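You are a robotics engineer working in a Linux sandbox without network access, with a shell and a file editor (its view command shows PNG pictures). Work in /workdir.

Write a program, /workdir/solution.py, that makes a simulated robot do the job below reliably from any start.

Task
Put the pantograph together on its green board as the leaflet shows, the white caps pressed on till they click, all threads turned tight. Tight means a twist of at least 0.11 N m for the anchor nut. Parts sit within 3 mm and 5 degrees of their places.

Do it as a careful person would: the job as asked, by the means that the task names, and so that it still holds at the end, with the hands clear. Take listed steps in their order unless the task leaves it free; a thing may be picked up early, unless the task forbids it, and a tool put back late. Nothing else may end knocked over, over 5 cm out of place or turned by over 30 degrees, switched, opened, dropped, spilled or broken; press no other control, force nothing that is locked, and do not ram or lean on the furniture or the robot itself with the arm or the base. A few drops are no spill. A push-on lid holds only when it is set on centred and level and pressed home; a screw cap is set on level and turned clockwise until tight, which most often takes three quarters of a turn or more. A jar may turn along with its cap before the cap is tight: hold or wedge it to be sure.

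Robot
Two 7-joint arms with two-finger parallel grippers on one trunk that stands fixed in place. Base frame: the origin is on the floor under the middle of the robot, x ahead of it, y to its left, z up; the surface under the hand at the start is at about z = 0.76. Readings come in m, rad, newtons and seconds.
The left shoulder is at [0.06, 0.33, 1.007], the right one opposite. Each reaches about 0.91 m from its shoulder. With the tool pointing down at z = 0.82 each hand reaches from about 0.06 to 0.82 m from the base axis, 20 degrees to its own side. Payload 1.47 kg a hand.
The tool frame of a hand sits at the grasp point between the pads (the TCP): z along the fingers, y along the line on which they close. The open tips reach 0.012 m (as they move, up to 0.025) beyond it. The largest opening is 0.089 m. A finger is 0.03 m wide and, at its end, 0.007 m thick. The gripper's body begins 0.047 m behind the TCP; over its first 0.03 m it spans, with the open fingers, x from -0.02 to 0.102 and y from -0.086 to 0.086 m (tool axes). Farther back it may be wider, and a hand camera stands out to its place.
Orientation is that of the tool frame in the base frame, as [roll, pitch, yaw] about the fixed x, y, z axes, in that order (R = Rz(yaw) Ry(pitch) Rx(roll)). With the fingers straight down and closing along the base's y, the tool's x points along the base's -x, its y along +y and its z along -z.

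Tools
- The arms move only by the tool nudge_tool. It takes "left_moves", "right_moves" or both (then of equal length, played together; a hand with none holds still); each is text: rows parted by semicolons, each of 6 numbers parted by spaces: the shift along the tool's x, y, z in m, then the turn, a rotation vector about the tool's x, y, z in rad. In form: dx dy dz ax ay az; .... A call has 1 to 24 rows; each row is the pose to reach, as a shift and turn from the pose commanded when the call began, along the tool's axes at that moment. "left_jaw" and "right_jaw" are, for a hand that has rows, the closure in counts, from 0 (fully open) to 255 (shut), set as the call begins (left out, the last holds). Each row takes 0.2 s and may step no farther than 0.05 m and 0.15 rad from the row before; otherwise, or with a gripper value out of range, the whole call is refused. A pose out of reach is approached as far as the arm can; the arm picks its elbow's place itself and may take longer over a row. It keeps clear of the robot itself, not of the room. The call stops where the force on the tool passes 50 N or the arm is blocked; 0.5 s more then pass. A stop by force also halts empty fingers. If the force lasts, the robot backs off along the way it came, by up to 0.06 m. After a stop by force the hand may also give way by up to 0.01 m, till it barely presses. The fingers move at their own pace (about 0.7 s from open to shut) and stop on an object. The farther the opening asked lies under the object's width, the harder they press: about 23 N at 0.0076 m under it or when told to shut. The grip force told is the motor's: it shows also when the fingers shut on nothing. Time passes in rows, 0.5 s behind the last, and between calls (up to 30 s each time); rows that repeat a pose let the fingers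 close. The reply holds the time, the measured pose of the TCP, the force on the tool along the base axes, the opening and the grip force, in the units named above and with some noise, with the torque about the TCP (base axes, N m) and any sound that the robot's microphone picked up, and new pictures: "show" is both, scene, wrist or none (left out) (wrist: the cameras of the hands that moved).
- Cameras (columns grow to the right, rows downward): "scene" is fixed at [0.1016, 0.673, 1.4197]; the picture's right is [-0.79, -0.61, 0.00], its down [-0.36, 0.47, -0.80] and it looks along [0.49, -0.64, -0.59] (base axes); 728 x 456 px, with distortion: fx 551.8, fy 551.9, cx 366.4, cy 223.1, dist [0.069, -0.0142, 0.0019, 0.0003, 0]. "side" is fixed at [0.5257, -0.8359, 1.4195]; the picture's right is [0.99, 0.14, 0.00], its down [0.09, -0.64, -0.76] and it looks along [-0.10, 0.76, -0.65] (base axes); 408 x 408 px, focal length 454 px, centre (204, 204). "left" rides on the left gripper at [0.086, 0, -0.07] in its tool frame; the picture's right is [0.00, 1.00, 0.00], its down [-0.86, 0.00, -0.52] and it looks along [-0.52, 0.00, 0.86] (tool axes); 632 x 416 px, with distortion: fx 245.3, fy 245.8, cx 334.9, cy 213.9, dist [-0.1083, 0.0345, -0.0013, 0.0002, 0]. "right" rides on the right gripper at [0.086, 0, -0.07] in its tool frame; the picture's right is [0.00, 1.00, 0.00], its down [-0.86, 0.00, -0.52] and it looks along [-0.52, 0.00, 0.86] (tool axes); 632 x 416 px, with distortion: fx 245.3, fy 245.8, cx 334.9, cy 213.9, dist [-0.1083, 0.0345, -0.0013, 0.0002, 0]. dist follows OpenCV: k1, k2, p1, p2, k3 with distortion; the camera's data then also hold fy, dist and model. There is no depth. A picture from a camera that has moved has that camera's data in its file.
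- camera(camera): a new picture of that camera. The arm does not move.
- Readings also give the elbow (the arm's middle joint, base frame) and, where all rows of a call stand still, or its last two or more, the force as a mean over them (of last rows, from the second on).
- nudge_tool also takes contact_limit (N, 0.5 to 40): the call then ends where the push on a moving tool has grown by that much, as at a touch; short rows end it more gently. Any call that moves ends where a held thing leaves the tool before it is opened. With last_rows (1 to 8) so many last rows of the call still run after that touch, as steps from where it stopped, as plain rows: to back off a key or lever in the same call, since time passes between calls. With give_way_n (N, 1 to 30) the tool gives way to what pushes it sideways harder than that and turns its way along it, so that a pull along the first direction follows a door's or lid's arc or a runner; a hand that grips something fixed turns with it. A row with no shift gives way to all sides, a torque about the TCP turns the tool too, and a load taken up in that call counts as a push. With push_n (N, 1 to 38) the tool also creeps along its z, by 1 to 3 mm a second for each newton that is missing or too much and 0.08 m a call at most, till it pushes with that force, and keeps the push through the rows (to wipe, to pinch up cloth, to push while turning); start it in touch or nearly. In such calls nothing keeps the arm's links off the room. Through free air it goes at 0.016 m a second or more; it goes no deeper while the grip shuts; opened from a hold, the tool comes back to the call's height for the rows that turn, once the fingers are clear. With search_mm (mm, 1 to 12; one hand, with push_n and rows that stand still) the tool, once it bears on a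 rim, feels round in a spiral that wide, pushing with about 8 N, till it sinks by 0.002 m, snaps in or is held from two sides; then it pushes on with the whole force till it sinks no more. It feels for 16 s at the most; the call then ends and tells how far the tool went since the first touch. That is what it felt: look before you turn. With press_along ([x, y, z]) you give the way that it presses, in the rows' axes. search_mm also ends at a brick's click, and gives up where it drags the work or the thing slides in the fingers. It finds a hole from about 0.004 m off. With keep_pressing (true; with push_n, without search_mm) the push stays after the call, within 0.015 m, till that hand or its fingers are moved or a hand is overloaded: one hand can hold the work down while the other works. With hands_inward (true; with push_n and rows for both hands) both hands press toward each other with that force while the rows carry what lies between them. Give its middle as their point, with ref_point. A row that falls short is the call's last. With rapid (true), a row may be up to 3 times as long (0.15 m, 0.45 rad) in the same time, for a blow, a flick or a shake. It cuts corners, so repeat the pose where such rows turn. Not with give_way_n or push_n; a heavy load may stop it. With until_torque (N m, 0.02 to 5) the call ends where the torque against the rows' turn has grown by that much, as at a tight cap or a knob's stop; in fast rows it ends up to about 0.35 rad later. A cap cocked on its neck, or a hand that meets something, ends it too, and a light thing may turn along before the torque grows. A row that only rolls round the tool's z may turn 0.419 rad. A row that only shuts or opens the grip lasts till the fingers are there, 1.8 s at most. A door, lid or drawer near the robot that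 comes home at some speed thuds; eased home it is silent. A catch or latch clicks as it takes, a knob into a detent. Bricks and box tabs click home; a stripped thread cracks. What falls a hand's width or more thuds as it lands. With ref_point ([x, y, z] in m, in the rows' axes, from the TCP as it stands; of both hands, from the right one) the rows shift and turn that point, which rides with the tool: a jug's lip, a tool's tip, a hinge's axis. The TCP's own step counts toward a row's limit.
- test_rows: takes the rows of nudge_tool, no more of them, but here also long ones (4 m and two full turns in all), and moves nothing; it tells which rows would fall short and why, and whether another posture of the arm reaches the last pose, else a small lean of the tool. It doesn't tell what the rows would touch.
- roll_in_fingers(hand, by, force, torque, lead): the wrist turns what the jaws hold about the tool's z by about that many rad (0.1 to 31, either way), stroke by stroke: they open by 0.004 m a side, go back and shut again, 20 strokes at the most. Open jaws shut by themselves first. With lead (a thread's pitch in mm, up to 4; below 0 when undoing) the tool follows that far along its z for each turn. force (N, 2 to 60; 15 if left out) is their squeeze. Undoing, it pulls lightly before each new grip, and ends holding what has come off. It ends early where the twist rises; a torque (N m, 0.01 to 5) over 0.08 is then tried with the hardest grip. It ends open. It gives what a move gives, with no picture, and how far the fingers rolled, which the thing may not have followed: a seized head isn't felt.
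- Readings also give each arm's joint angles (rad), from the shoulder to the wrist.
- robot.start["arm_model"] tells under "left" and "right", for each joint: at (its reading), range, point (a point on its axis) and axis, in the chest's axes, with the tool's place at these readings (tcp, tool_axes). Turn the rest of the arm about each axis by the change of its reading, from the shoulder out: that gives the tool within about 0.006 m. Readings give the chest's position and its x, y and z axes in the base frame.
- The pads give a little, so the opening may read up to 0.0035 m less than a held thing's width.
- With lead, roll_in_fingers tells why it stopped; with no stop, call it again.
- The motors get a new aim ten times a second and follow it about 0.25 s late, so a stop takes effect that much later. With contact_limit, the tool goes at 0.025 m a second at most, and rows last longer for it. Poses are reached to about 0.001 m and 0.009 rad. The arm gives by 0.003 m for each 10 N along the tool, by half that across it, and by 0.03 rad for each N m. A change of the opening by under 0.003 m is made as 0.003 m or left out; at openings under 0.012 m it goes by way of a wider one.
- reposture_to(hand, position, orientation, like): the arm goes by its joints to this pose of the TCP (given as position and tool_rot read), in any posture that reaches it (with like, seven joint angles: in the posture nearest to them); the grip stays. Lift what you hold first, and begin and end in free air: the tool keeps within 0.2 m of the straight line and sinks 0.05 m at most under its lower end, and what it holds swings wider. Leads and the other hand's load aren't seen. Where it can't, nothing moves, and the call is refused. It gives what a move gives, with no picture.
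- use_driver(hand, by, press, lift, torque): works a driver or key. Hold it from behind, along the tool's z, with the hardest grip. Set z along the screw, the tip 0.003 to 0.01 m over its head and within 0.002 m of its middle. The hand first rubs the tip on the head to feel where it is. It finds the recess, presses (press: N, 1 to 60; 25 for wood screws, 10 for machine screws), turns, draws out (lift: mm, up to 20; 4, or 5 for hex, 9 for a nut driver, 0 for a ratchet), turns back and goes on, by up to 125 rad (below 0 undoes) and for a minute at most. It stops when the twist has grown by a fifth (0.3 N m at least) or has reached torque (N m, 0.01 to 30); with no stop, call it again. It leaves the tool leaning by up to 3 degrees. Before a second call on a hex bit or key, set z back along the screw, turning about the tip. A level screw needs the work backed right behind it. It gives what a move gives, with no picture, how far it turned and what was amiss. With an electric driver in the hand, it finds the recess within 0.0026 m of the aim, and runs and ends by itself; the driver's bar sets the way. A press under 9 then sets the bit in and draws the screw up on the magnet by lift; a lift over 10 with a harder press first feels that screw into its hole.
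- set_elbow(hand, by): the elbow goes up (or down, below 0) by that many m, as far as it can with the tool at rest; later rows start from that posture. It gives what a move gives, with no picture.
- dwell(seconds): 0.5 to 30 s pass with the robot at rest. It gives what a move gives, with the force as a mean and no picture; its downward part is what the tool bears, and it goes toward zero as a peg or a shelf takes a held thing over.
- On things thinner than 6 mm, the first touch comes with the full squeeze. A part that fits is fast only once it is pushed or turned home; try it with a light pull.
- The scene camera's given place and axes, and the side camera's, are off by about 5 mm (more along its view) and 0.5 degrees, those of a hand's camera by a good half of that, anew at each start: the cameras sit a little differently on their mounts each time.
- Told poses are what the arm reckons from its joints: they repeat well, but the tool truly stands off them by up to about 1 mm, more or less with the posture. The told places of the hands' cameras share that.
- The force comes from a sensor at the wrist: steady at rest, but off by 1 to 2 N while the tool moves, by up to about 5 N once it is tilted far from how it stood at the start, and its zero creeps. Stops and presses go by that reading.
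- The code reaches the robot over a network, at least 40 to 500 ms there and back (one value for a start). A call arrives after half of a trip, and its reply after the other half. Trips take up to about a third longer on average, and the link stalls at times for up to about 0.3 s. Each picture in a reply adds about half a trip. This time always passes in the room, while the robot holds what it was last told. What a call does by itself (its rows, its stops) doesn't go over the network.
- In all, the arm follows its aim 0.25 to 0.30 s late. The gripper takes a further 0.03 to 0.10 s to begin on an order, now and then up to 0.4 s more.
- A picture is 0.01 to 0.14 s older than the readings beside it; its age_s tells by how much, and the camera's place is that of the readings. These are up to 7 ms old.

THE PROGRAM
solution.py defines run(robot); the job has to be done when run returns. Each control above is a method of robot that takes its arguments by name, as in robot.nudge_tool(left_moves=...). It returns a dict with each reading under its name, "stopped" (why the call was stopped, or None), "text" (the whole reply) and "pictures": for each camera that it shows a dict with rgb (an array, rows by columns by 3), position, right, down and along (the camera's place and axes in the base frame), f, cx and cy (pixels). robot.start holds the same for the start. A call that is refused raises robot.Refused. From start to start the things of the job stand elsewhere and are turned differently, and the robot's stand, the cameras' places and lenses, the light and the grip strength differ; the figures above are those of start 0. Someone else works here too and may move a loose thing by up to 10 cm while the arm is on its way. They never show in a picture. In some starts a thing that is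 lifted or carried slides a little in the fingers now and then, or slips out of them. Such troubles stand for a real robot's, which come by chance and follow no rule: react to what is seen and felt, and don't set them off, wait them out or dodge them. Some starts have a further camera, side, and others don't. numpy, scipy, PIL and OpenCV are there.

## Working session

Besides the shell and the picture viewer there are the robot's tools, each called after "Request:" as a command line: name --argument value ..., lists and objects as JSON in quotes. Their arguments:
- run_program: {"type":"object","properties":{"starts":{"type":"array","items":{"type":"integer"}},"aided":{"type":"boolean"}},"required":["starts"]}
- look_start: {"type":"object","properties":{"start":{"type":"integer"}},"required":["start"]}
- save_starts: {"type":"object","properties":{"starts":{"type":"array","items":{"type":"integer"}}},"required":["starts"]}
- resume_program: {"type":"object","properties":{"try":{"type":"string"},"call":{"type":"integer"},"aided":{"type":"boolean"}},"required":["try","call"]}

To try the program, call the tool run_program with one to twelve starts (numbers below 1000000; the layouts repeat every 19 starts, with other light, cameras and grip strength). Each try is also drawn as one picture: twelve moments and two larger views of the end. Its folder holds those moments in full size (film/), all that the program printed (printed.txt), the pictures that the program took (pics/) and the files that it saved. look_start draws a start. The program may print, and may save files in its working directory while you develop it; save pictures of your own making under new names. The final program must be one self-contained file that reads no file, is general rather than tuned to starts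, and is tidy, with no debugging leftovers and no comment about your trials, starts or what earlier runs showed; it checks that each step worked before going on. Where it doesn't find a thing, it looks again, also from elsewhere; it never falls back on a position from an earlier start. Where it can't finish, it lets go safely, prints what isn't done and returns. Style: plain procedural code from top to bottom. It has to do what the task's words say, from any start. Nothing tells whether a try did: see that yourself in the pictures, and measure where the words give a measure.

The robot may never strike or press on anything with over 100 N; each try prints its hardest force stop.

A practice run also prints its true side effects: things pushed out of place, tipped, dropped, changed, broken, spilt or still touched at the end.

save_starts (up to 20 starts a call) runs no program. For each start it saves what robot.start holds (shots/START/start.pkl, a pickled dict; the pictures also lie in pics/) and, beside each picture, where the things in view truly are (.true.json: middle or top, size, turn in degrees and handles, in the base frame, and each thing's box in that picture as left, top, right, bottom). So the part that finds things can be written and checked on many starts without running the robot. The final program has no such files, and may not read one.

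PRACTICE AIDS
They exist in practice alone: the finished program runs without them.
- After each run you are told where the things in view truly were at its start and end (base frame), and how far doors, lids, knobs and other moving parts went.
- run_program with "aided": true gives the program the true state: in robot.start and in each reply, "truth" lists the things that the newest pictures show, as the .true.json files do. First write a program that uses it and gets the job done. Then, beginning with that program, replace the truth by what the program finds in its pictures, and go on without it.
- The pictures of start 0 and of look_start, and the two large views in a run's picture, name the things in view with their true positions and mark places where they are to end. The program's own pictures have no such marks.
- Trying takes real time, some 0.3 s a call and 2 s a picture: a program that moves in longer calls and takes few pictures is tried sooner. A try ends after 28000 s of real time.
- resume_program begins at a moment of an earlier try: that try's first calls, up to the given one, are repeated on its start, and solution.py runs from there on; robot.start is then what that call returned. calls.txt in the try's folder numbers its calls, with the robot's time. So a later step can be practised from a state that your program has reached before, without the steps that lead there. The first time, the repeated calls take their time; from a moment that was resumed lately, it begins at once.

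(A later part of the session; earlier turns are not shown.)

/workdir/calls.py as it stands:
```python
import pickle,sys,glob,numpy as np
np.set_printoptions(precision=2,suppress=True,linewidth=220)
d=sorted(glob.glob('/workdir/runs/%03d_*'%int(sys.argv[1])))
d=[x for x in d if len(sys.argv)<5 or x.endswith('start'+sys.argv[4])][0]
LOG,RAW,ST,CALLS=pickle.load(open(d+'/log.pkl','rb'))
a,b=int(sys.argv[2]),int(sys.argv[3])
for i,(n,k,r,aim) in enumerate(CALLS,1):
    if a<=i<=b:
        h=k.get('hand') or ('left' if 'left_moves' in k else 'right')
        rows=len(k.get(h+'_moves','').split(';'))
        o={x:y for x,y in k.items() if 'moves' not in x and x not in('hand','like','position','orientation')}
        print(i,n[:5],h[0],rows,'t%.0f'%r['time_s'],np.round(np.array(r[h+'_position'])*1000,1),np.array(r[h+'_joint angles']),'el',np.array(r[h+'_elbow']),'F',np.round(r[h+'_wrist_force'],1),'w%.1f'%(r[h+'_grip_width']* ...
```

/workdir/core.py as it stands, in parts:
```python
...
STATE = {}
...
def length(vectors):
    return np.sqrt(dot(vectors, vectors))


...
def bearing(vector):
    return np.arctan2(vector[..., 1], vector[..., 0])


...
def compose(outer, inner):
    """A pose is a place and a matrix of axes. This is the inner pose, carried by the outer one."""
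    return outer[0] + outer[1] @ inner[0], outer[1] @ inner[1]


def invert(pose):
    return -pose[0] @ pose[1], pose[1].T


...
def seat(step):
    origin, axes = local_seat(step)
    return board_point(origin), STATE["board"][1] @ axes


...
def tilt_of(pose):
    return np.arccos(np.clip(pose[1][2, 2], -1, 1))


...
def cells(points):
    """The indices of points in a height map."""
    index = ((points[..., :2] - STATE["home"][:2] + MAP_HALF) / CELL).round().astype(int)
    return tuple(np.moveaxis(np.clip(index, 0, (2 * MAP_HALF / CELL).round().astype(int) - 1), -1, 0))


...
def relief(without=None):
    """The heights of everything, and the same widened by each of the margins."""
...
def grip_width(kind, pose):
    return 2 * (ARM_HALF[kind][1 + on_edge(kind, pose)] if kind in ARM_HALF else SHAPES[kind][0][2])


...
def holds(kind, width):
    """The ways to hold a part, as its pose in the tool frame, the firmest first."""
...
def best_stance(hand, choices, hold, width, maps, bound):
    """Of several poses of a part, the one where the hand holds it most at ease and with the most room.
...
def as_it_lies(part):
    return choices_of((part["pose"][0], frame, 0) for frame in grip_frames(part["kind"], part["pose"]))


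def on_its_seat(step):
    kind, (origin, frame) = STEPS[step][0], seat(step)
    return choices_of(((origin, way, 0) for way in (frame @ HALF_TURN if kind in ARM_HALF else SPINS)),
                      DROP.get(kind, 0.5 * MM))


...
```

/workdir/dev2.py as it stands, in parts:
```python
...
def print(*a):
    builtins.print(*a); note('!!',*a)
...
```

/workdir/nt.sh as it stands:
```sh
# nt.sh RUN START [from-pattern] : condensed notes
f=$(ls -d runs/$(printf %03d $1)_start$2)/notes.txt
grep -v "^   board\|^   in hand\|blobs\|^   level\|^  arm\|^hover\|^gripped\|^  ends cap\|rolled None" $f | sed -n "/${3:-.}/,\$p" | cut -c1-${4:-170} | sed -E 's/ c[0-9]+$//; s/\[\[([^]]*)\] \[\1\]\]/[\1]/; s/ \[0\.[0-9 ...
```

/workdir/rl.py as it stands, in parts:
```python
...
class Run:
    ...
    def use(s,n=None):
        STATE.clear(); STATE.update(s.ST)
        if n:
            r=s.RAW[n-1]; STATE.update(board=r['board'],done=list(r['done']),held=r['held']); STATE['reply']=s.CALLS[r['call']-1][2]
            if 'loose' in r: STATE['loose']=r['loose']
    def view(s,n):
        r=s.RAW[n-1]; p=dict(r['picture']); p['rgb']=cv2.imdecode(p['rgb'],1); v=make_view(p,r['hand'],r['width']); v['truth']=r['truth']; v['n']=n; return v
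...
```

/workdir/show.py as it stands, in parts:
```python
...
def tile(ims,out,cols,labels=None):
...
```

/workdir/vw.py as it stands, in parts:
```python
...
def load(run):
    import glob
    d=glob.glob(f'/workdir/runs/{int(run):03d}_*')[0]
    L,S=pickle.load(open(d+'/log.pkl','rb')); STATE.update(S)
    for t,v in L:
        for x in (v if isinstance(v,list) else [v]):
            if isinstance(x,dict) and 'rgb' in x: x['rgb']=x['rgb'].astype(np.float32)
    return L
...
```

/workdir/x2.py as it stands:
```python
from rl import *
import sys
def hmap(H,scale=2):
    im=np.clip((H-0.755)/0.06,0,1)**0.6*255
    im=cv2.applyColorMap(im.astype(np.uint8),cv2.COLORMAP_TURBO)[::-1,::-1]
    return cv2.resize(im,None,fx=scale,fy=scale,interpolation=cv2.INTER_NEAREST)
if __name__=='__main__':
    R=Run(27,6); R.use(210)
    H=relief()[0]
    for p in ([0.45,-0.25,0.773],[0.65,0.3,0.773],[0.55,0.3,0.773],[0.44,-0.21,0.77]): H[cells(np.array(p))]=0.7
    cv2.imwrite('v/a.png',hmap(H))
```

Request:
run_program --starts '[0,5,2,4,9,12]' --aided true

```text
start 0: the program crashed; ended at 1388 s after 398 calls; force stops 0; side effects: none; picture: runs/029_start0/film.png
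truly, at the start (base frame, m): setting board middle [0.588, -0.025, 0.778], turned -91.0 degrees; pivot foot middle [0.654, -0.432, 0.778], turned 52.0 degrees; pivot foot middle [0.555, -0.394, 0.782], turned -88.0 degrees; pivot foot middle [0.563, -0.325, 0.782], turned 91.0 degrees; tracer foot middle [0.695, -0.282, 0.782], turned 74.0 degrees; long arm middle [0.579, 0.363, 0.776], turned -2.0 degrees; long arm middle [0.577, 0.313, 0.776], turned -2.0 degrees; short arm middle [0.576, 0.263, 0.776], turned -2.0 degrees; short arm middle [0.575, 0.213, 0.776], turned -2.0 degrees; lead holder middle [0.624, -0.274, 0.773], turned 8.0 degrees; ring weight middle [0.596, -0.377, 0.771], turned 175.0 degrees; pivot cap middle [0.592, -0.213, 0.77], turned 93.0 degrees; pivot cap middle [0.448, -0.304, 0.772], turned 22.0 degrees; pivot cap middle [0.535, -0.261, 0.772], turned 90.0 degrees; pivot cap middle [0.484, -0.347, 0.772], turned 88.0 degrees; anchor nut middle [0.54, -0.209, 0.77], turned -1.0 degrees
truly, at the end (base frame, m): setting board middle [0.589, -0.025, 0.778], turned -91.0 degrees; pivot foot middle [0.594, 0.04, 0.783], turned 171.0 degrees; pivot foot middle [0.591, -0.09, 0.783], turned -53.0 degrees; pivot foot middle [0.672, -0.027, 0.783], turned -98.0 degrees; tracer foot middle [0.512, -0.023, 0.783], turned 94.0 degrees; long arm middle [0.591, -0.09, 0.789], turned 38.0 degrees; long arm middle [0.594, 0.04, 0.783], turned -40.0 degrees; short arm middle [0.553, 0.009, 0.788], turned 38.0 degrees; short arm middle [0.552, -0.056, 0.783], turned -40.0 degrees; lead holder middle [0.616, -0.275, 0.773], turned 8.0 degrees; ring weight middle [0.596, -0.377, 0.771], turned 175.0 degrees; pivot cap middle [0.592, -0.213, 0.77],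 turned 93.0 degrees; pivot cap middle [0.672, -0.027, 0.798], turned 70.0 degrees; pivot cap middle [0.594, 0.04, 0.798], turned 112.0 degrees; pivot cap middle [0.484, -0.347, 0.772], turned 88.0 degrees; anchor nut middle [0.54, -0.209, 0.77], turned -1.0 degrees
cap left: the right hand fell short of a pose
cap left: the right hand fell short of a pose
cap top: the right hand fell short of a pose
cap top: the right hand fell short of a pose
cap top: the right hand fell short of a pose
cap top: the right hand fell short of a pose
cap top: the right hand fell short of a pose
cap top: the right hand fell short of a pose
cap top: the right hand fell short of a pose
cap top: the right hand fell short of a pose
cap top: the right hand fell short of a pose
cap top: the right hand fell short of a pose
cpu 130 wall 873 sim 1387.8 pictures 223 calls 398
Traceback (most recent call last):
  File "solution.py", line 1908, in run
    _run(Proxy(robot))
    ~~~~^^^^^^^^^^^^^^
  File "solution.py", line 1860, in run
    if not carry_out(step):
           ~~~~~~~~~^^^^^^
  File "solution.py", line 1826, in carry_out
    survey()
    ~~~~~~^^
  File "solution.py", line 1920, in survey
    if len(SETBACKS)>6: raise SystemError('too many surveys')
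                        ^^^^^^^^^^^^^^^^^^^^^^^^^^^^^^^^^^^^^
SystemError: too many surveys

start 5: the program crashed; ended at 1835 s after 562 calls; force stops 0; side effects: none; picture: runs/029_start5/film.png
truly, at the start (base frame, m): setting board middle [0.676, -0.02, 0.778], turned -91.0 degrees; pivot foot middle [0.683, -0.245, 0.782], turned 121.0 degrees; pivot foot middle [0.694, -0.394, 0.782], turned -47.0 degrees; pivot foot middle [0.835, -0.292, 0.771], turned -90.0 degrees; tracer foot middle [0.552, -0.416, 0.782], turned 57.0 degrees; long arm middle [0.665, 0.35, 0.776], turned 5.0 degrees; long arm middle [0.669, 0.3, 0.776], turned 5.0 degrees; short arm middle [0.673, 0.25, 0.776], turned 5.0 degrees; short arm middle [0.677, 0.201, 0.776], turned 5.0 degrees; lead holder middle [0.77, -0.343, 0.773], turned -105.0 degrees; ring weight middle [0.673, -0.335, 0.771], turned -14.0 degrees; pivot cap middle [0.82, -0.21, 0.766], turned -119.0 degrees; pivot cap middle [0.619, -0.352, 0.772], turned 97.0 degrees; pivot cap middle [0.787, -0.39, 0.772], turned -147.0 degrees; pivot cap middle [0.558, -0.359, 0.772], turned -102.0 degrees; anchor nut middle [0.581, -0.287, 0.772], turned -175.0 degrees
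truly, at the end (base frame, m): setting board middle [0.676, -0.019, 0.778], turned -90.0 degrees; pivot foot middle [0.798, -0.288, 0.782], turned 76.0 degrees; pivot foot middle [0.785, -0.389, 0.782], turned -83.0 degrees; pivot foot middle [0.678, -0.084, 0.783], turned -92.0 degrees; tracer foot middle [0.6, -0.018, 0.783], turned 91.0 degrees; long arm middle [0.687, -0.36, 0.788], turned -17.0 degrees; long arm middle [0.797, -0.287, 0.783], turned -97.0 degrees; short arm middle [0.639, -0.051, 0.783], turned -40.0 degrees; short arm middle [0.749, -0.271, 0.786], turned -19.0 degrees; lead holder middle [0.772, -0.335, 0.773], turned -105.0 degrees; ring weight middle [0.732, -0.271, 0.771], turned -15.0 degrees; pivot cap middle [0.798, -0.288, 0.797], turned -174.0 degrees; pivot cap middle [0.619, -0.352, 0.772], turned 97.0 degrees; pivot cap middle [0.785, -0.389, 0.797], turned -148.0 degrees; pivot cap middle [0.558, -0.359, 0.772], turned -102.0 degrees; anchor nut middle [0.581, -0.287, 0.772], turned -175.0 degrees
arm 3: there is no way to take a long as it lies
arm 3: there is no way to take a long as it lies
arm 3: there is no way to take a long as it lies
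cap top: the right hand fell short of a pose
cap top: the right hand fell short of a pose
cap top: the board is not where the views put it
cpu 167 wall 1029 sim 1834.9 pictures 290 calls 562
Traceback (most recent call last):
  File "solution.py", line 1908, in run
    _run(Proxy(robot))
    ~~~~^^^^^^^^^^^^^^
  File "solution.py", line 1860, in run
    if not carry_out(step):
           ~~~~~~~~~^^^^^^
  File "solution.py", line 1826, in carry_out
    survey()
    ~~~~~~^^
  File "solution.py", line 1920, in survey
    if len(SETBACKS)>6: raise SystemError('too many surveys')
                        ^^^^^^^^^^^^^^^^^^^^^^^^^^^^^^^^^^^^^
SystemError: too many surveys

start 2: the program crashed; ended at 959 s after 274 calls; force stops 0; side effects: pantograph long0 on the floor; picture: runs/029_start2/film.png
truly, at the start (base frame, m): setting board middle [0.495, -0.027, 0.778], turned -88.0 degrees; pivot foot middle [0.461, -0.225, 0.782], turned 120.0 degrees; pivot foot middle [0.508, -0.228, 0.782], turned 116.0 degrees; pivot foot middle [0.525, -0.287, 0.782], turned 57.0 degrees; tracer foot middle [0.608, -0.251, 0.782], turned 149.0 degrees; long arm middle [0.531, 0.351, 0.776], turned -2.0 degrees; long arm middle [0.529, 0.301, 0.776], turned -2.0 degrees; short arm middle [0.527, 0.251, 0.776], turned -2.0 degrees; short arm middle [0.525, 0.201, 0.776], turned -2.0 degrees; lead holder middle [0.64, -0.412, 0.773], turned -109.0 degrees; ring weight middle [0.562, -0.355, 0.771], turned -84.0 degrees; pivot cap middle [0.42, -0.433, 0.766], turned 158.0 degrees; pivot cap middle [0.405, -0.29, 0.772], turned 93.0 degrees; pivot cap middle [0.568, -0.416, 0.772], turned 12.0 degrees; pivot cap middle [0.412, -0.235, 0.772], turned -155.0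 degrees; anchor nut middle [0.444, -0.389, 0.772], turned -128.0 degrees
truly, at the end (base frame, m): setting board middle [0.495, -0.027, 0.778], turned -88.0 degrees; pivot foot middle [0.5, -0.092, 0.783], turned 132.0 degrees; pivot foot middle [0.578, -0.025, 0.783], turned 139.0 degrees; pivot foot middle [0.419, -0.432, 0.776], turned -47.0 degrees; tracer foot middle [0.418, -0.03, 0.783], turned -171.0 degrees; long arm middle [-0.106, -0.3, 0.002], turned -174.0 degrees; long arm middle [0.42, -0.433, 0.777], turned -171.0 degrees; short arm middle [0.425, -0.381, 0.785], turned -96.0 degrees; short arm middle [0.459, -0.061, 0.783], turned -38.0 degrees; lead holder middle [0.64, -0.412, 0.773], turned -109.0 degrees; ring weight middle [0.562, -0.355, 0.771], turned -84.0 degrees; pivot cap middle [0.419, -0.433, 0.791], turned 152.0 degrees; pivot cap middle [0.405, -0.29, 0.772], turned 93.0 degrees; pivot cap middle [0.568, -0.416, 0.772], turned 12.0 degrees; pivot cap middle [0.412, -0.235, 0.772], turned -155.0 degrees; anchor nut middle [0.444, -0.389, 0.772], turned -128.0 degrees
cap left: the right hand fell short of a pose
cap left: the board has moved
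cap left: the board is not where the views put it
cap left: the board has moved
cap left: the board is not where the views put it
cap left: the board has moved
cpu 72 wall 568 sim 959.0 pictures 180 calls 274
Traceback (most recent call last):
  File "solution.py", line 1908, in run
    _run(Proxy(robot))
    ~~~~^^^^^^^^^^^^^^
  File "solution.py", line 1860, in run
    if not carry_out(step):
           ~~~~~~~~~^^^^^^
  File "solution.py", line 1826, in carry_out
    survey()
    ~~~~~~^^
  File "solution.py", line 1920, in survey
    if len(SETBACKS)>6: raise SystemError('too many surveys')
                        ^^^^^^^^^^^^^^^^^^^^^^^^^^^^^^^^^^^^^
SystemError: too many surveys

start 4: the program crashed; ended at 1299 s after 401 calls; force stops 0; side effects: none; picture: runs/029_start4/film.png
truly, at the start (base frame, m): setting board middle [0.654, 0.027, 0.778], turned -89.0 degrees; pivot foot middle [0.768, -0.268, 0.782], turned -100.0 degrees; pivot foot middle [0.528, -0.266, 0.778], turned 120.0 degrees; pivot foot middle [0.611, -0.173, 0.782], turned -141.0 degrees; tracer foot middle [0.753, -0.314, 0.782], turned 104.0 degrees; long arm middle [0.651, 0.394, 0.776], turned 0.0 degrees; long arm middle [0.651, 0.344, 0.776], turned 0.0 degrees; short arm middle [0.651, 0.294, 0.776], turned 0.0 degrees; short arm middle [0.651, 0.244, 0.776], turned 0.0 degrees; lead holder middle [0.566, -0.329, 0.773], turned 34.0 degrees; ring weight middle [0.801, -0.208, 0.771], turned 61.0 degrees; pivot cap middle [0.631, -0.363, 0.772], turned 1.0 degrees; pivot cap middle [0.558, -0.182, 0.772], turned 162.0 degrees; pivot cap middle [0.645, -0.217, 0.772], turned -96.0 degrees; pivot cap middle [0.709, -0.189, 0.772], turned -137.0 degrees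; anchor nut middle [0.694, -0.251, 0.772], turned -100.0 degrees
truly, at the end (base frame, m): setting board middle [0.633, -0.157, 0.778], turned -106.0 degrees; pivot foot middle [0.703, -0.186, 0.788], turned -105.0 degrees; pivot foot middle [0.651, -0.099, 0.788], turned 123.0 degrees; pivot foot middle [0.608, -0.226, 0.788], turned -145.0 degrees; tracer foot middle [0.557, -0.137, 0.784], turned 113.0 degrees; long arm middle [0.608, -0.225, 0.794], turned 22.0 degrees; long arm middle [0.65, -0.099, 0.788], turned -58.0 degrees; short arm middle [0.603, -0.118, 0.793], turned 22.0 degrees; short arm middle [0.582, -0.181, 0.787], turned -60.0 degrees; lead holder middle [0.468, -0.449, 0.773], turned -162.0 degrees; ring weight middle [0.741, -0.392, 0.771], turned 46.0 degrees; pivot cap middle [0.536, -0.496, 0.772], turned -15.0 degrees; pivot cap middle [0.516, -0.301, 0.772], turned 145.0 degrees; pivot cap middle [0.651, -0.099, 0.803], turned -97.0 degrees; pivot cap middle [0.725, -0.217, 0.778], turned -174.0 degrees; anchor nut middle [0.627, -0.405, 0.772], turned -116.0 degrees
foot right: the foot would not go on
foot tracer: a part slipped out of the right hand
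cap top: the right hand fell short of a pose
cap top: the board has moved
cap top: the board is not where the views put it
cap top: the board is not where the views put it
cpu 90 wall 794 sim 1299.0 pictures 231 calls 401
Traceback (most recent call last):
  File "solution.py", line 1908, in run
    _run(Proxy(robot))
    ~~~~^^^^^^^^^^^^^^
  File "solution.py", line 1860, in run
    if not carry_out(step):
           ~~~~~~~~~^^^^^^
  File "solution.py", line 1826, in carry_out
    survey()
    ~~~~~~^^
  File "solution.py", line 1920, in survey
    if len(SETBACKS)>6: raise SystemError('too many surveys')
                        ^^^^^^^^^^^^^^^^^^^^^^^^^^^^^^^^^^^^^
SystemError: too many surveys

start 9: the program ran to its end; ended at 2016 s after 513 calls; force stops 0; side effects: none; picture: runs/029_start9/film.png
truly, at the start (base frame, m): setting board middle [0.48, 0.067, 0.778], turned -88.0 degrees; pivot foot middle [0.33, -0.246, 0.779], turned 146.0 degrees; pivot foot middle [0.579, -0.123, 0.782], turned -177.0 degrees; pivot foot middle [0.387, -0.138, 0.782], turned 54.0 degrees; tracer foot middle [0.437, -0.137, 0.782], turned -72.0 degrees; long arm middle [0.468, 0.434, 0.776], turned 4.0 degrees; long arm middle [0.472, 0.384, 0.776], turned 4.0 degrees; short arm middle [0.475, 0.335, 0.776], turned 4.0 degrees; short arm middle [0.479, 0.285, 0.776], turned 4.0 degrees; lead holder middle [0.482, -0.271, 0.773], turned -84.0 degrees; ring weight middle [0.33, -0.19, 0.769], turned 53.0 degrees; pivot cap middle [0.505, -0.331, 0.769], turned -5.0 degrees; pivot cap middle [0.417, -0.26, 0.772], turned 25.0 degrees; pivot cap middle [0.343, -0.138, 0.772], turned -18.0 degrees; pivot cap middle [0.377, -0.292, 0.772], turned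 -151.0 degrees; anchor nut middle [0.438, -0.184, 0.772], turned 42.0 degrees
truly, at the end (base frame, m): setting board middle [0.479, 0.069, 0.778], turned -89.0 degrees; pivot foot middle [0.485, 0.004, 0.783], turned 152.0 degrees; pivot foot middle [0.481, 0.134, 0.783], turned -148.0 degrees; pivot foot middle [0.563, 0.072, 0.783], turned -168.0 degrees; tracer foot middle [0.403, 0.067, 0.783], turned -50.0 degrees; long arm middle [0.485, 0.005, 0.788], turned 41.0 degrees; long arm middle [0.482, 0.135, 0.783], turned -38.0 degrees; short arm middle [0.442, 0.101, 0.788], turned 41.0 degrees; short arm middle [0.444, 0.036, 0.783], turned -38.0 degrees; lead holder middle [0.407, -0.063, 0.798], turned -124.0 degrees; ring weight middle [0.407, -0.062, 0.813], turned 67.0 degrees; pivot cap middle [0.485, 0.004, 0.798], turned 48.0 degrees; pivot cap middle [0.481, 0.134, 0.798], turned 113.0 degrees; pivot cap middle [0.403, 0.067, 0.798], turned 12.0 degrees; pivot cap middle [0.563, 0.072, 0.798], turned -26.0 degrees; anchor nut middle [0.399, 0.197, 0.792], turned 148.0 degrees
foot left: there is no way to take a foot as it lies
foot right: there is no way to take a foot as it lies
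cap tracer: there is no way to take a cap as it lies
nut: a part slipped out of the right hand
The pantograph is put together.
cpu 395 wall 1317 sim 2016.2 pictures 281 calls 513

start 12: the program crashed; ended at 873 s after 179 calls; force stops 0; side effects: none; picture: runs/029_start12/film.png
truly, at the start (base frame, m): setting board middle [0.443, 0.029, 0.778], turned -90.0 degrees; pivot foot middle [0.388, -0.245, 0.782], turned 125.0 degrees; pivot foot middle [0.531, -0.258, 0.782], turned -70.0 degrees; pivot foot middle [0.414, -0.297, 0.782], turned -96.0 degrees; tracer foot middle [0.589, -0.394, 0.771], turned 6.0 degrees; long arm middle [0.454, 0.393, 0.776], turned 3.0 degrees; long arm middle [0.457, 0.343, 0.776], turned 3.0 degrees; short arm middle [0.46, 0.293, 0.776], turned 3.0 degrees; short arm middle [0.463, 0.244, 0.776], turned 3.0 degrees; lead holder middle [0.618, -0.158, 0.767], turned -76.0 degrees; ring weight middle [0.419, -0.367, 0.771], turned 31.0 degrees; pivot cap middle [0.371, -0.31, 0.772], turned 96.0 degrees; pivot cap middle [0.33, -0.336, 0.766], turned 122.0 degrees; pivot cap middle [0.573, -0.274, 0.772], turned -76.0 degrees; pivot cap middle [0.523, -0.301, 0.772], turned 161.0 degrees; anchor nut middle [0.474, -0.243, 0.772], turned 64.0 degrees
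truly, at the end (base frame, m): setting board middle [0.443, 0.029, 0.778], turned -90.0 degrees; pivot foot middle [0.526, 0.029, 0.783], turned 157.0 degrees; pivot foot middle [0.446, 0.094, 0.783], turned 41.0 degrees; pivot foot middle [0.446, -0.036, 0.783], turned -59.0 degrees; tracer foot middle [0.589, -0.394, 0.771], turned 6.0 degrees; long arm middle [0.454, 0.393, 0.776], turned 3.0 degrees; long arm middle [0.457, 0.343, 0.776], turned 3.0 degrees; short arm middle [0.46, 0.293, 0.776], turned 3.0 degrees; short arm middle [0.463, 0.244, 0.776], turned 3.0 degrees; lead holder middle [0.618, -0.158, 0.767], turned -76.0 degrees; ring weight middle [0.419, -0.367, 0.771], turned 31.0 degrees; pivot cap middle [0.371, -0.31, 0.772], turned 96.0 degrees; pivot cap middle [0.33, -0.336, 0.766], turned 122.0 degrees; pivot cap middle [0.573, -0.274, 0.772], turned -76.0 degrees; pivot cap middle [0.523, -0.301, 0.772], turned 161.0 degrees; anchor nut middle [0.474, -0.243, 0.772], turned 64.0 degrees
foot right: a foot is not where it was seen
foot tracer: there is no way to take a tracer as it lies
foot tracer: there is no way to take a tracer as it lies
foot tracer: there is no way to take a tracer as it lies
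foot tracer: there is no way to take a tracer as it lies
foot tracer: there is no way to take a tracer as it lies
cpu 407 wall 829 sim 872.8 pictures 124 calls 179
Traceback (most recent call last):
  File "solution.py", line 1908, in run
    _run(Proxy(robot))
    ~~~~^^^^^^^^^^^^^^
  File "solution.py", line 1860, in run
    if not carry_out(step):
           ~~~~~~~~~^^^^^^
  File "solution.py", line 1826, in carry_out
    survey()
    ~~~~~~^^
  File "solution.py", line 1920, in survey
    if len(SETBACKS)>6: raise SystemError('too many surveys')
                        ^^^^^^^^^^^^^^^^^^^^^^^^^^^^^^^^^^^^^
SystemError: too many surveys
```

```bash
cd /workdir; bash nt.sh 29 2 "check arm 4" | head -20; grep -n "fell short" runs/029_start2/notes.txt; c=$(grep -m1 "fell short" runs/029_start2/notes.txt | sed 's/.* c//'); python3 calls.py 29 $((c-3)) $((c+3)) 2; python3 - <<EOF
import pickle
L,R,S,C=pickle.load(open('runs/029_start2/log.pkl','rb'))
print(C[$c-1][1]); print(C[$c-1][2]['text'])
EOF
```

```text
check arm 4 [[-0.2 -0.1 -0.1] [0.0 -0.3 0.1]] 2.01 0.77 0.86 #108
inspect cap 1.23 [0.42 -0.433 0.767] 0.66 #111
PLAN cap left right 0.53 [-9.5 0.0 19.5] 0.00 45.00 0.00 616.20 #111
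   touch [-0.3 -0.1 0.2] [-0.3 -0.2 0.5] #115!! cap left: the right hand fell short of a pose #115
survey board 0.46 [0.496 -0.028 0.773] #125
  found [[nut [0.444 -0.389 0.776] 1.20 1] [cap [0.412 -0.235 0.773] 1.16 0] [cap [0.568 -0.416 0.773] 1.16 0] [cap [0.405 -0.29 0.773] 1.15 1] [ring [0.562 -0.355 0.772]
!! cap left: the board has moved #128
survey board 0.40 [0.496 -0.028 0.772] #140
!! cap left: the board is not where the views put it #140
survey board 0.46 [0.495 -0.027 0.772] #152
  found [[cap [0.405 -0.29 0.773] 1.20 2] [nut [0.444 -0.389 0.774] 1.17 0] [cap [0.568 -0.416 0.773] 1.14 0] [ring [0.562 -0.355 0.772] 1.11 1] [cap [0.412 -0.235 0.773]
!! cap left: the board has moved #155
survey board 0.38 [0.496 -0.027 0.772] #165
!! cap left: the board is not where the views put it #165
survey board 0.48 [0.495 -0.026 0.772] #177
  found [[cap [0.405 -0.29 0.773] 1.22 1] [cap [0.412 -0.235 0.773] 1.20 2] [cap [0.568 -0.416 0.773] 1.17 1] [cap [0.419 -0.433 0.791] 1.13 1] [ring [0.562 -0.355 0.771]
!! cap left: the board has moved #180
!! cpu 72 wall 568 sim 959.00 pictures 180 calls 274 #180
119:!! cap left: the right hand fell short of a pose #115 c186
183 nudge r 5 t635 [504.8  44.4 860.5] [ 0.61  0.48  0.11  1.72 -0.07  0.95 -0.04] el [ 0.21 -0.22  1.24] F [-0.1 -0.5 -0.3] w17.7 {'show': 'wrist'} 
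184 nudge r 6 t637 [504.   45.1 832. ] [ 0.61  0.52  0.11  1.74 -0.07  0.88 -0.03] el [ 0.21 -0.22  1.24] F [ 0.1 -0.3 -0.1] w17.7 {'show': 'wrist'} 
185 nudge r 10 t640 [503.5  44.6 818.3] [ 0.61  0.54  0.11  1.75 -0.08  0.85 -0.03] el [ 0.22 -0.21  1.23] F [-0.2 -0.5  0.4] w17.7 {'contact_limit': 3} stopped in row 9 (right hand): the force on the tool changed by as much as was asked; the commanded pose now lies on the row's line, as far along as the tool got
186 nudge r 20 t644 [505.6  47.  812. ] [ 0.61  0.56  0.11  1.75 -0.08  0.83 -0.03] el [ 0.22 -0.21  1.23] F [-3.  -1.9 16.8] w17.7 {'contact_limit': 20} 
187 nudge r 22 t650 [ 416.6 -443.9  835.6] [ 0.1  -0.1  -0.41  2.56 -0.07  0.67  1.45] el [ 0.08 -0.35  1.3 ] F [ 0.5 -0.4 -0.3] w17.7  
188 nudge r 4 t651 [ 417.7 -443.8  821.8] [ 0.1  -0.06 -0.41  2.57 -0.04  0.62  1.43] el [ 0.09 -0.35  1.3 ] F [ 0.2 -0.3 -0.5] w17.7  
189 nudge r 5 t653 [ 417.9 -443.8  804.8] [ 0.1  -0.   -0.41  2.58 -0.01  0.57  1.4 ] el [ 0.11 -0.35  1.3 ] F [-0.3 -0.6  0.8] w17.7 {'contact_limit': 5} stopped in row 5 (right hand): the force on the tool changed by as much as was asked; the commanded pose now lies on the row's line, as far along as the tool got
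{'contact_limit': 20, 'right_moves': '-0.00000 -0.00000 0.00100 0.00000 0.00000 0.00000; -0.00000 -0.00001 0.00200 0.00000 0.00000 0.00000; -0.00001 -0.00001 0.00300 0.00000 0.00000 0.00000; -0.00001 -0.00001 0.00400 0.00000 0.00000 0.00000; -0.00001 -0.00002 0.00500 0.00000 0.00000 0.00000; -0.00001 -0.00002 0.00600 0.00000 0.00000 0.00000; -0.00001 -0.00003 0.00700 0.00000 0.00000 0.00000; -0.00002 -0.00003 0.00800 0.00000 0.00000 0.00000; -0.00002 -0.00003 0.00900 0.00000 0.00000 0.00000; -0.00002 -0.00004 0.01000 0.00000 0.00000 0.00000; -0.00002 -0.00004 0.01100 0.00000 0.00000 0.00000; -0.00002 -0.00004 0.01200 0.00000 0.00000 0.00000; -0.00003 -0.00005 0.01300 0.00000 0.00000 0.00000; -0.00003 -0.00005 0.01400 0.00000 0.00000 0.00000; -0.00003 -0.00005 0.01500 0.00000 0.00000 0.00000; -0.00003 -0.00006 0.01600 0.00000 0.00000 0.00000; -0.00003 -0.00006 0.01700 0.00000 0.00000 0.00000; -0.00004 -0.00006 0.01800 0.00000 0.00000 0.00000; -0.00004 -0.00006 0.01800 0.00000 0.00000 0.00000; -0.00004 -0.00006 0.01800 0.00000 0.00000 0.00000'}
time_s: 644.3
left_position: [0.3193, 0.45, 1.0]
left_tool_rot: [3.14, 0.002, 0.438]
left_wrist_force: [-0.2, 0.1, -0.2]
left_mean force: [-0.22, 0.14, -0.16]
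left_ft_torque: [-0.02, -0.04, 0.0]
left_grip_width: 0.04
left_gripper_force: 0.0
left_joint angles: [-0.017, -0.709, -0.326, 2.519, -0.216, 1.312, 0.225]
left_elbow: [-0.0929, 0.3439, 1.262]
right_position: [0.5056, 0.047, 0.812]
right_tool_rot: [3.136, -0.01, 0.782]
right_wrist_force: [-3.0, -1.9, 16.8]
right_mean force: [-3.43, -2.13, 16.9]
right_ft_torque: [-0.07, 0.19, -0.04]
right_grip_width: 0.0177
right_gripper_force: 22.8
right_joint angles: [0.611, 0.557, 0.106, 1.749, -0.082, 0.831, -0.026]
right_elbow: [0.2201, -0.2112, 1.228]
right joints allow a turn about the tool's z of: [3.665, -3.491]
chest position: [-0.0004, -0.0003, 1.0069]
chest axes: [[1.0, 0.0, 0.0004], [0.0, 1.0, 0.0001], [-0.0004, -0.0001, 1.0]]
heard: snap
```

```bash
cd /workdir && bash nt.sh 29 5 "check foot top" 140 | head -42; echo; bash nt.sh 29 4 "check foot top" 400 | head -14
```

```text
check foot top [0.4 -0.7 1.1] 5.48 0.60 0.77 #50
inspect foot 0.81 [0.826 -0.292 0.771] 95.32 #53
SET DOWN foot right right 2.41 [-5.0 0.0 19.4] 25.00 [0.6 0.028 0.783] 90.00 0.00 #53
inspect foot 0.91 [0.601 0.029 0.783] 90.69 #58
SET DOWN foot right left 1.59 [-5.0 0.0 20.4] 49.79 [0.6 0.028 0.783] 25.21 0.22 #58
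inspect foot 1.03 [0.599 0.028 0.779] 0.47 #63
PLAN foot right right 0.65 [0.0 0.0 23.9] 0.00 15.00 0.00 417.00 #63
   touch [-0.3 -0.2 -0.6] [-0.1 -0.1 0.5] #67check foot right [-0.3 -0.2 -0.5] 1.73 0.60 0.67 #70
inspect tracer 1.06 [0.552 -0.415 0.773] 0.96 #73
PLAN foot tracer right 0.65 [0.0 0.0 23.9] 0.00 30.00 0.00 478.60 #73
   touch [-0.1 -0.1 3.8] eased -2.35 #77
check foot tracer [-0.2 0.2 -0.3] 1.57 0.69 0.86 #80
inspect long 0.88 [0.671 0.301 0.777] 0.34 #83
PLAN arm 1 left 0.23 [29.9 0.0 24.6] 5.03 -39.57 0.00 543.10 #83
   touch [0.6 0.5 18.8] eased 16.44 #87
   touch [0.1 0.1 18.7] #88   eased 13.88 [0.3 -0.4 1.9] #88
   eased 9.58 [0.3 -0.5 2.1] #88
   eased 5.28 [0.1 -0.5 2.6] #88
   eased 5.18 [-0.3 -0.3 3.0] #88
   touch [0.7 -0.4 18.3] #89   eased 15.93 [-0.2 -0.2 4.1] #89
   touch [0.9 0.1 16.9] eased 4.38 #90
   eased -1.22 [0.1 -0.4 3.1] #90
check arm 1 [[0.3 -0.1 0.1] [0.4 0.1 0.8]] 0.12 0.79 0.78 #93
inspect short 0.90 [0.675 0.251 0.777] 0.28 #96
PLAN arm 2 left 0.02 [0.0 0.0 19.5] 4.89 -39.68 0.00 629.50 #96
   touch [0.3 -0.2 18.1] eased 16.33 #100
   touch [0.6 -0.5 18.5] eased 16.32 #101
   touch [0.4 -1.2 17.9] eased 15.79 #102
   touch [0.9 0.1 18.0] eased 15.76 #103
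   touch [0.7 -0.7 18.3] eased 16.29 #104
   touch [0.5 -0.0 18.5] eased 16.28 #105
   touch [0.3 -0.7 0.4] [-0.5 -0.2 0.9] #106check arm 2 [[-0.2 0.1 -0.2] [-0.1 0.1 0.1]] 0.53 0.78 0.84 #109
inspect long 0.91 [0.667 0.351 0.777] 0.35 #112
SET DOWN arm 3 left 2.22 [0.0 0.0 20.5] 0.00 [0.648 0.34 0.768] 0.00 2.70 #112
inspect long 0.85 [0.648 0.34 0.773] 2.55 #117
!! arm 3: there is no way to take a long as it lies #117
survey board 0.82 [0.676 -0.018 0.772] #129
  found [[short [0.679 0.201 0.777] 1.34 1] [cap [0.619 -0.352 0.773] 1.18 0] [cap [0.82 -0.21 0.767] 1.17 0] [nut [0.581 -0.287 0.775] 1.16
inspect long 0.86 [0.648 0.34 0.773] 2.57 #132
SET DOWN arm 3 left 1.71 [0.0 0.0 20.5] 0.00 [0.656 0.292 0.768] 0.00 2.70 #132
inspect long 0.81 [0.657 0.292 0.769] 0.87 #137
SET DOWN arm 3 left 1.88 [0.0 0.0 23.0] 0.00 [0.664 0.284 0.768] 0.00 0.20 #137

check foot top [-1.0 -0.6 0.3] 3.99 0.71 0.78 #54
inspect foot 1.01 [0.612 -0.174 0.773] 1.63 #57
PLAN foot right right 0.59 [0.0 0.0 22.9] 0.00 30.00 0.50 316.50 #57
   touch [1.1 0.8 15.6] eased 12.93 #61
   touch [1.3 1.2 15.6] eased 13.01 #62
   touch [0.4 0.5 15.8] eased 12.86 #63
   touch [0.5 1.6 15.5] eased 12.92 #64
   touch [1.6 0.4 15.7] eased 13.09 #65
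   touch [-0.2 0.2 15.5] eased 12.61 #66
   touch [1.4 1.8 15.4] eased 12.81 #67
   touch [0.4 -0.3 15.5] eased 12.81 #68
   touch [-0.4 0.9 15.4] eased 12.71 #69
   touch [1.9 1.3 15.3] eased 12.71 #70
   touch [-0.3 -0.2 15.4] eased 12.66 #71
```

```bash
cd /workdir && bash nt.sh 29 9 "inspect" 150 | grep -v "^check\|^survey\|found\|ends" | head -70; echo; bash nt.sh 29 12 "check foot top" 150 | head -16
```

```text
inspect foot 1.11 [0.334 -0.246 0.771] 27.52 #31
!! foot left: there is no way to take a foot as it lies #31
inspect foot 0.93 [0.578 -0.124 0.773] 1.37 #45
PLAN foot left right 0.65 [0.0 0.0 23.9] 0.00 45.00 0.00 257.50 #45
   touch [0.2 0.5 -0.7] #49check foot left [-0.6 -0.2 -0.2] 1.88 0.64 0.65 #52
inspect foot 0.97 [0.387 -0.139 0.774] 0.61 #55
PLAN foot top right 1.14 [-9.5 0.0 25.9] -5.00 165.00 0.00 312.00 #55
   touch [-0.3 0.3 -0.4] #59check foot top [0.0 -0.5 0.2] 0.81 0.61 0.68 #62
inspect foot 1.09 [0.334 -0.246 0.771] 27.73 #65
!! foot right: there is no way to take a foot as it lies #65
inspect foot 1.04 [0.334 -0.246 0.771] 27.21 #79
SET DOWN foot right left 2.03 [9.5 0.0 25.9] -10.00 [0.456 -0.06 0.779] 0.00 0.00 #79
inspect foot 0.93 [0.457 -0.062 0.779] 0.59 #84
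PLAN foot right right 0.65 [0.0 0.0 23.9] 0.00 45.00 0.00 542.50 #84
   touch [0.7 -0.2 3.7] #88   eased -2.71 [-0.9 -0.6 3.1] #88
inspect tracer 1.08 [0.437 -0.138 0.773] 1.06 #94
PLAN foot tracer left 0.64 [-5.0 0.0 22.9] 0.00 -45.00 0.48 599.90 #94
   touch [0.4 -0.2 3.6] eased -2.91 #98
inspect long 0.83 [0.471 0.384 0.777] 0.45 #104
PLAN arm 1 left 0.23 [-29.9 0.0 24.6] -5.02 -37.45 0.00 662.60 #104
   touch [-0.0 -0.2 14.1] eased -1.34 #108
inspect short 0.78 [0.479 0.285 0.777] 0.19 #114
PLAN arm 2 left 0.00 [0.0 0.0 19.5] -0.07 -37.41 0.00 713.80 #114
   touch [-0.2 -0.6 1.1] #118check arm 2 [[-0.8 0.3 0.4] [-0.7 0.5 0.3]] 0.27 0.74 0.85 #121
inspect long 0.84 [0.468 0.434 0.777] 0.20 #124
PLAN arm 3 left 0.28 [-29.9 0.0 24.6] -4.95 40.76 0.00 761.20 #124
   touch [0.2 -0.5 0.6] #128check arm 3 [[0.3 -0.9 0.6] [-0.6 0.1 -0.0]] 1.59 0.77 0.82 #131
inspect short 0.84 [0.475 0.335 0.777] 0.85 #134
PLAN arm 4 left 0.05 [0.0 0.0 19.5] 0.15 40.71 0.00 813.40 #134
   touch [0.5 0.3 0.7] [-0.4 0.2 0.8] #138check arm 4 [[-0.1 -0.0 -0.2] [-0.1 -0.0 0.2]] 0.92 0.76 0.87 #141
inspect cap 1.02 [0.417 -0.261 0.773] 0.87 #144
PLAN cap left right 0.36 [-5.0 0.0 19.5] 0.00 45.00 0.00 869.30 #144
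   touch [0.2 0.3 0.4] [-0.3 -0.3 0.7] #148   pressed 20 [0.5 0.8 -1.2] 1 #148
inspect cap 1.16 [0.377 -0.293 0.773] 0.24 #154
PLAN cap top right 0.73 [0.0 0.0 22.0] -10.00 90.00 0.00 929.50 #154
   touch [0.3 -0.0 1.0] [-0.2 -0.3 0.9] #158   pressed 20 [0.5 0.5 -1.2] 1 #158
inspect cap 1.07 [0.504 -0.332 0.769] 90.06 #164
SET DOWN cap right right 1.86 [-5.0 0.0 22.0] -34.79 [0.536 -0.252 0.776] 25.21 4.86 #164
inspect cap 1.09 [0.539 -0.251 0.773] 0.43 #169
PLAN cap right right 0.28 [0.0 0.0 19.5] 0.00 45.00 0.00 1024.80 #169
   touch [0.4 0.6 7.1] eased 4.99 #173
   touch [0.2 0.3 0.7] [-0.4 -0.6 0.7] #174   pressed 20 [0.8 0.9 -1.3] 1 #174
inspect cap 1.17 [0.343 -0.139 0.773] 0.35 #180
!! cap tracer: there is no way to take a cap as it lies #180
inspect cap 1.22 [0.343 -0.139 0.773] 0.58 #194
PLAN cap tracer left 0.43 [5.0 0.0 19.5] 0.00 -45.00 0.00 1181.30 #194
   touch [0.193 -0.481 0.792] [0.0 0.0 1.1] #198   pressed 20 [1.0 -0.6 -1.6] 1 #198
inspect nut 0.93 [0.438 -0.185 0.775] 0.74 #204
PLAN nut right 0.10 [0.0 0.0 19.4] 0.00 60.00 0.00 1245.60 #204
!! nut: a part slipped out of the right hand #206
inspect nut 0.88 [0.429 -0.075 0.784] 90.40 #221
SET DOWN nut left 2.19 [-9.5 0.0 22.9] 55.10 [0.496 -0.052 0.782] 14.90 0.00 #221
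inspect nut 0.93 [0.495 -0.054 0.781] 2.12 #226
PLAN nut left 0.05 [-5.0 0.0 19.4] 0.00 -30.00 0.00 1383.20 #226
   touch [-0.1 0.1 4.9] eased 2.90 #230
   rolled the twist at the wrist rose to the torque asked for [fingers rolled: 1.71 strokes: 3] [398.8 197.4 817.1] -0.49 #230
   rolled the twist at the wrist rose to the torque asked for [fingers rolled: 0.017 strokes: 2] [398.9 197.2 817.1] -0.59 #230
inspect holder 1.03 [0.481 -0.271 0.773] 90.49 #238
SET DOWN holder right 2.61 [0.0 0.0 19.4] 0.00 [0.456 -0.18 0.773] 90.00 0.00 #238
inspect holder 1.04 [0.456 -0.181 0.773] 89.84 #245
SET DOWN holder right 2.59 [0.0 0.0 19.4] 0.00 [0.456 -0.18 0.773] 90.00 0.00 #245
inspect holder 1.03 [0.457 -0.181 0.774] 90.72 #252
SET DOWN holder left 2.59 [0.0 0.0 19.4] 0.00 [0.456 -0.18 0.773] 90.00 0.00 #252
inspect holder 1.07 [0.454 -0.183 0.774] 90.63 #259
PLAN holder left 2.41 [-9.5 0.0 21.9] -35.00 -45.00 4.32 1849.40 #259
   touch [0.2 -0.7 1.0] [-0.5 -0.4 0.5] #263check holder [-0.2 -0.6 -0.2] 0.80 0.69 0.91 #266
inspect ring 0.93 [0.33 -0.191 0.769] 14.25 #269
SET DOWN ring left 0.52 [9.5 0.0 20.3] -10.00 [0.376 -0.164 0.771] 0.00 0.59 #269
inspect ring 0.94 [0.377 -0.166 0.772] 1.01 #274
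PLAN ring left 0.21 [0.0 0.0 20.3] 0.00 -45.00 0.00 1969.80 #274

check foot top [0.1 -0.3 -0.2] 0.34 0.67 0.67 #47
inspect foot 0.24 False False #50
!! foot right: a foot is not where it was seen #50
survey board 0.95 #61
  found [[long [0.454 0.392 0.777] 1.57 0] [short [0.46 0.293 0.777] 1.57 0] [short [0.463 0.243 0.777] 1.54 0] [long [0.457 0.343 0.777] 1.46 1] [cap
inspect foot 0.92 [0.475 -0.3 0.773] 1.91 #64
PLAN foot right right 0.59 [0.0 0.0 22.9] 0.00 30.00 0.37 368.30 #64
   touch [-0.1 0.0 3.5] [-0.1 -0.3 0.6] #68   eased -0.73 #68
check foot right [-0.9 0.1 -0.7] 2.00 0.60 0.62 #71
inspect tracer 0.77 [0.588 -0.385 0.771] 95.52 #74
!! foot tracer: there is no way to take a tracer as it lies #74
survey board 0.98 #82
  found [[long [0.457 0.342 0.777] 1.61 3] [long [0.454 0.393 0.777] 1.55 1] [short [0.463 0.243 0.777] 1.51 1] [short [0.46 0.293 0.778] 1.45 0] [cap
inspect tracer 0.88 [0.588 -0.385 0.771] 92.01 #85
!! foot tracer: there is no way to take a tracer as it lies #85
survey board 0.92 #95
```

```bash
cd /workdir && cat > why.py <<'EOF'
from rl import *
from x2 import hmap
def state_at(R,n):
    """state just after picture n's inspect"""
    R.use(min(n+1,len(R.RAW))); STATE['shunned']=[]; STATE['held']=None
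    sv=[x for t,m,x in R.LOG if t=='survey' and m<=n][-1]; STATE['table']=sv['table'].copy()
def part_near(kind,p): return min([q for q in STATE['loose'] if q['kind']==kind],key=lambda q:length(q['pose'][0]-p))
def local_map(p,r=90,s=2):
    H=np.pad(relief()[0],r); c=cells(np.array(p)); return hmap(H[c[0]:c[0]+2*r,c[1]:c[1]+2*r],s)
def show(plan):
    if not plan: print(None); return
    st=compose(plan['start'],invert(plan['hold']))
    print(plan['hand'],round(plan['cost'],2),plan['hold'][0]*1000,'lean',np.degrees(np.arcsin(st[1][2,:2])).round(),np.degrees(np.arcsin(plan['end tool'][1][2,0])).round(),'head',np.degrees(bearing(st[1][:,0])).round(),np.degrees(bearing(plan['end tool'][1][:,0])).round(),plan['end'][0],np.degrees([bearing(plan['end'][1][:,2]),tilt_of(plan['end'])]).round(),'drop',round(plan['drop']*1000,1))
def stances(part,choices,hand,k=4):
    maps=relief(without=part); w=grip_width(part['kind'],part['pose']); out=[]
    for cost,hold in holds(part['kind'],w):
        st=best_stance(hand,choices,hold,w,maps,20)
        if st:
            out.append((round(cost+st[0],2),np.round(hold[0]*1000,1).tolist(),np.degrees(np.arcsin(st[2][1][2,:2])).round().tolist()))
    print(hand,len(out),sorted(out)[:k])
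EOF
cat > x.py <<'EOF'
from why import *
ims=[]
for s,n,kind,p in ((5,112,'long',[0.667,0.351,0.777]),(9,31,'foot',[0.334,-0.246,0.771]),(9,180,'cap',[0.343,-0.139,0.773]),(12,74,'tracer',[0.588,-0.385,0.771])):
    R=Run(29,s); state_at(R,n); part=part_near(kind,p); ims.append(local_map(p)); ims.append(cv2.resize(pic(R.view(n-1),0.6)[::-1,::-1],None,fx=0.8,fy=0.8))
    if s==5:
        ims.append(local_map(seat('arm 3')[0])); ims.append(cv2.resize(pic(R.view(109),0.6)[::-1,::-1],None,fx=0.8,fy=0.8))
        stances(part,as_it_lies(part),'left'); stances(part,on_its_seat('arm 3'),'left')
tile(ims,'v/a.png',4)
EOF
python3 x.py
```

```text
left 28 [(np.float64(0.59), [0.0, 0.0, 24.0], [0.0, 0.0]), (np.float64(0.74), [-30.0, 0.0, 24.0], [0.0, 0.0]), (np.float64(0.74), [30.0, 0.0, 24.0], [0.0, 0.0]), (np.float64(0.86), [0.0, 0.0, 25.0], [0.0, 0.0])]
left 61 [(np.float64(0.95), [24.6, 0.0, 36.7], [35.0, 0.0]), (np.float64(0.95), [26.0, 0.0, 34.5], [30.0, 0.0]), (np.float64(0.98), [24.6, 0.0, 37.7], [35.0, 0.0]), (np.float64(0.98), [26.0, 0.0, 35.5], [30.0, 0.0])]
```

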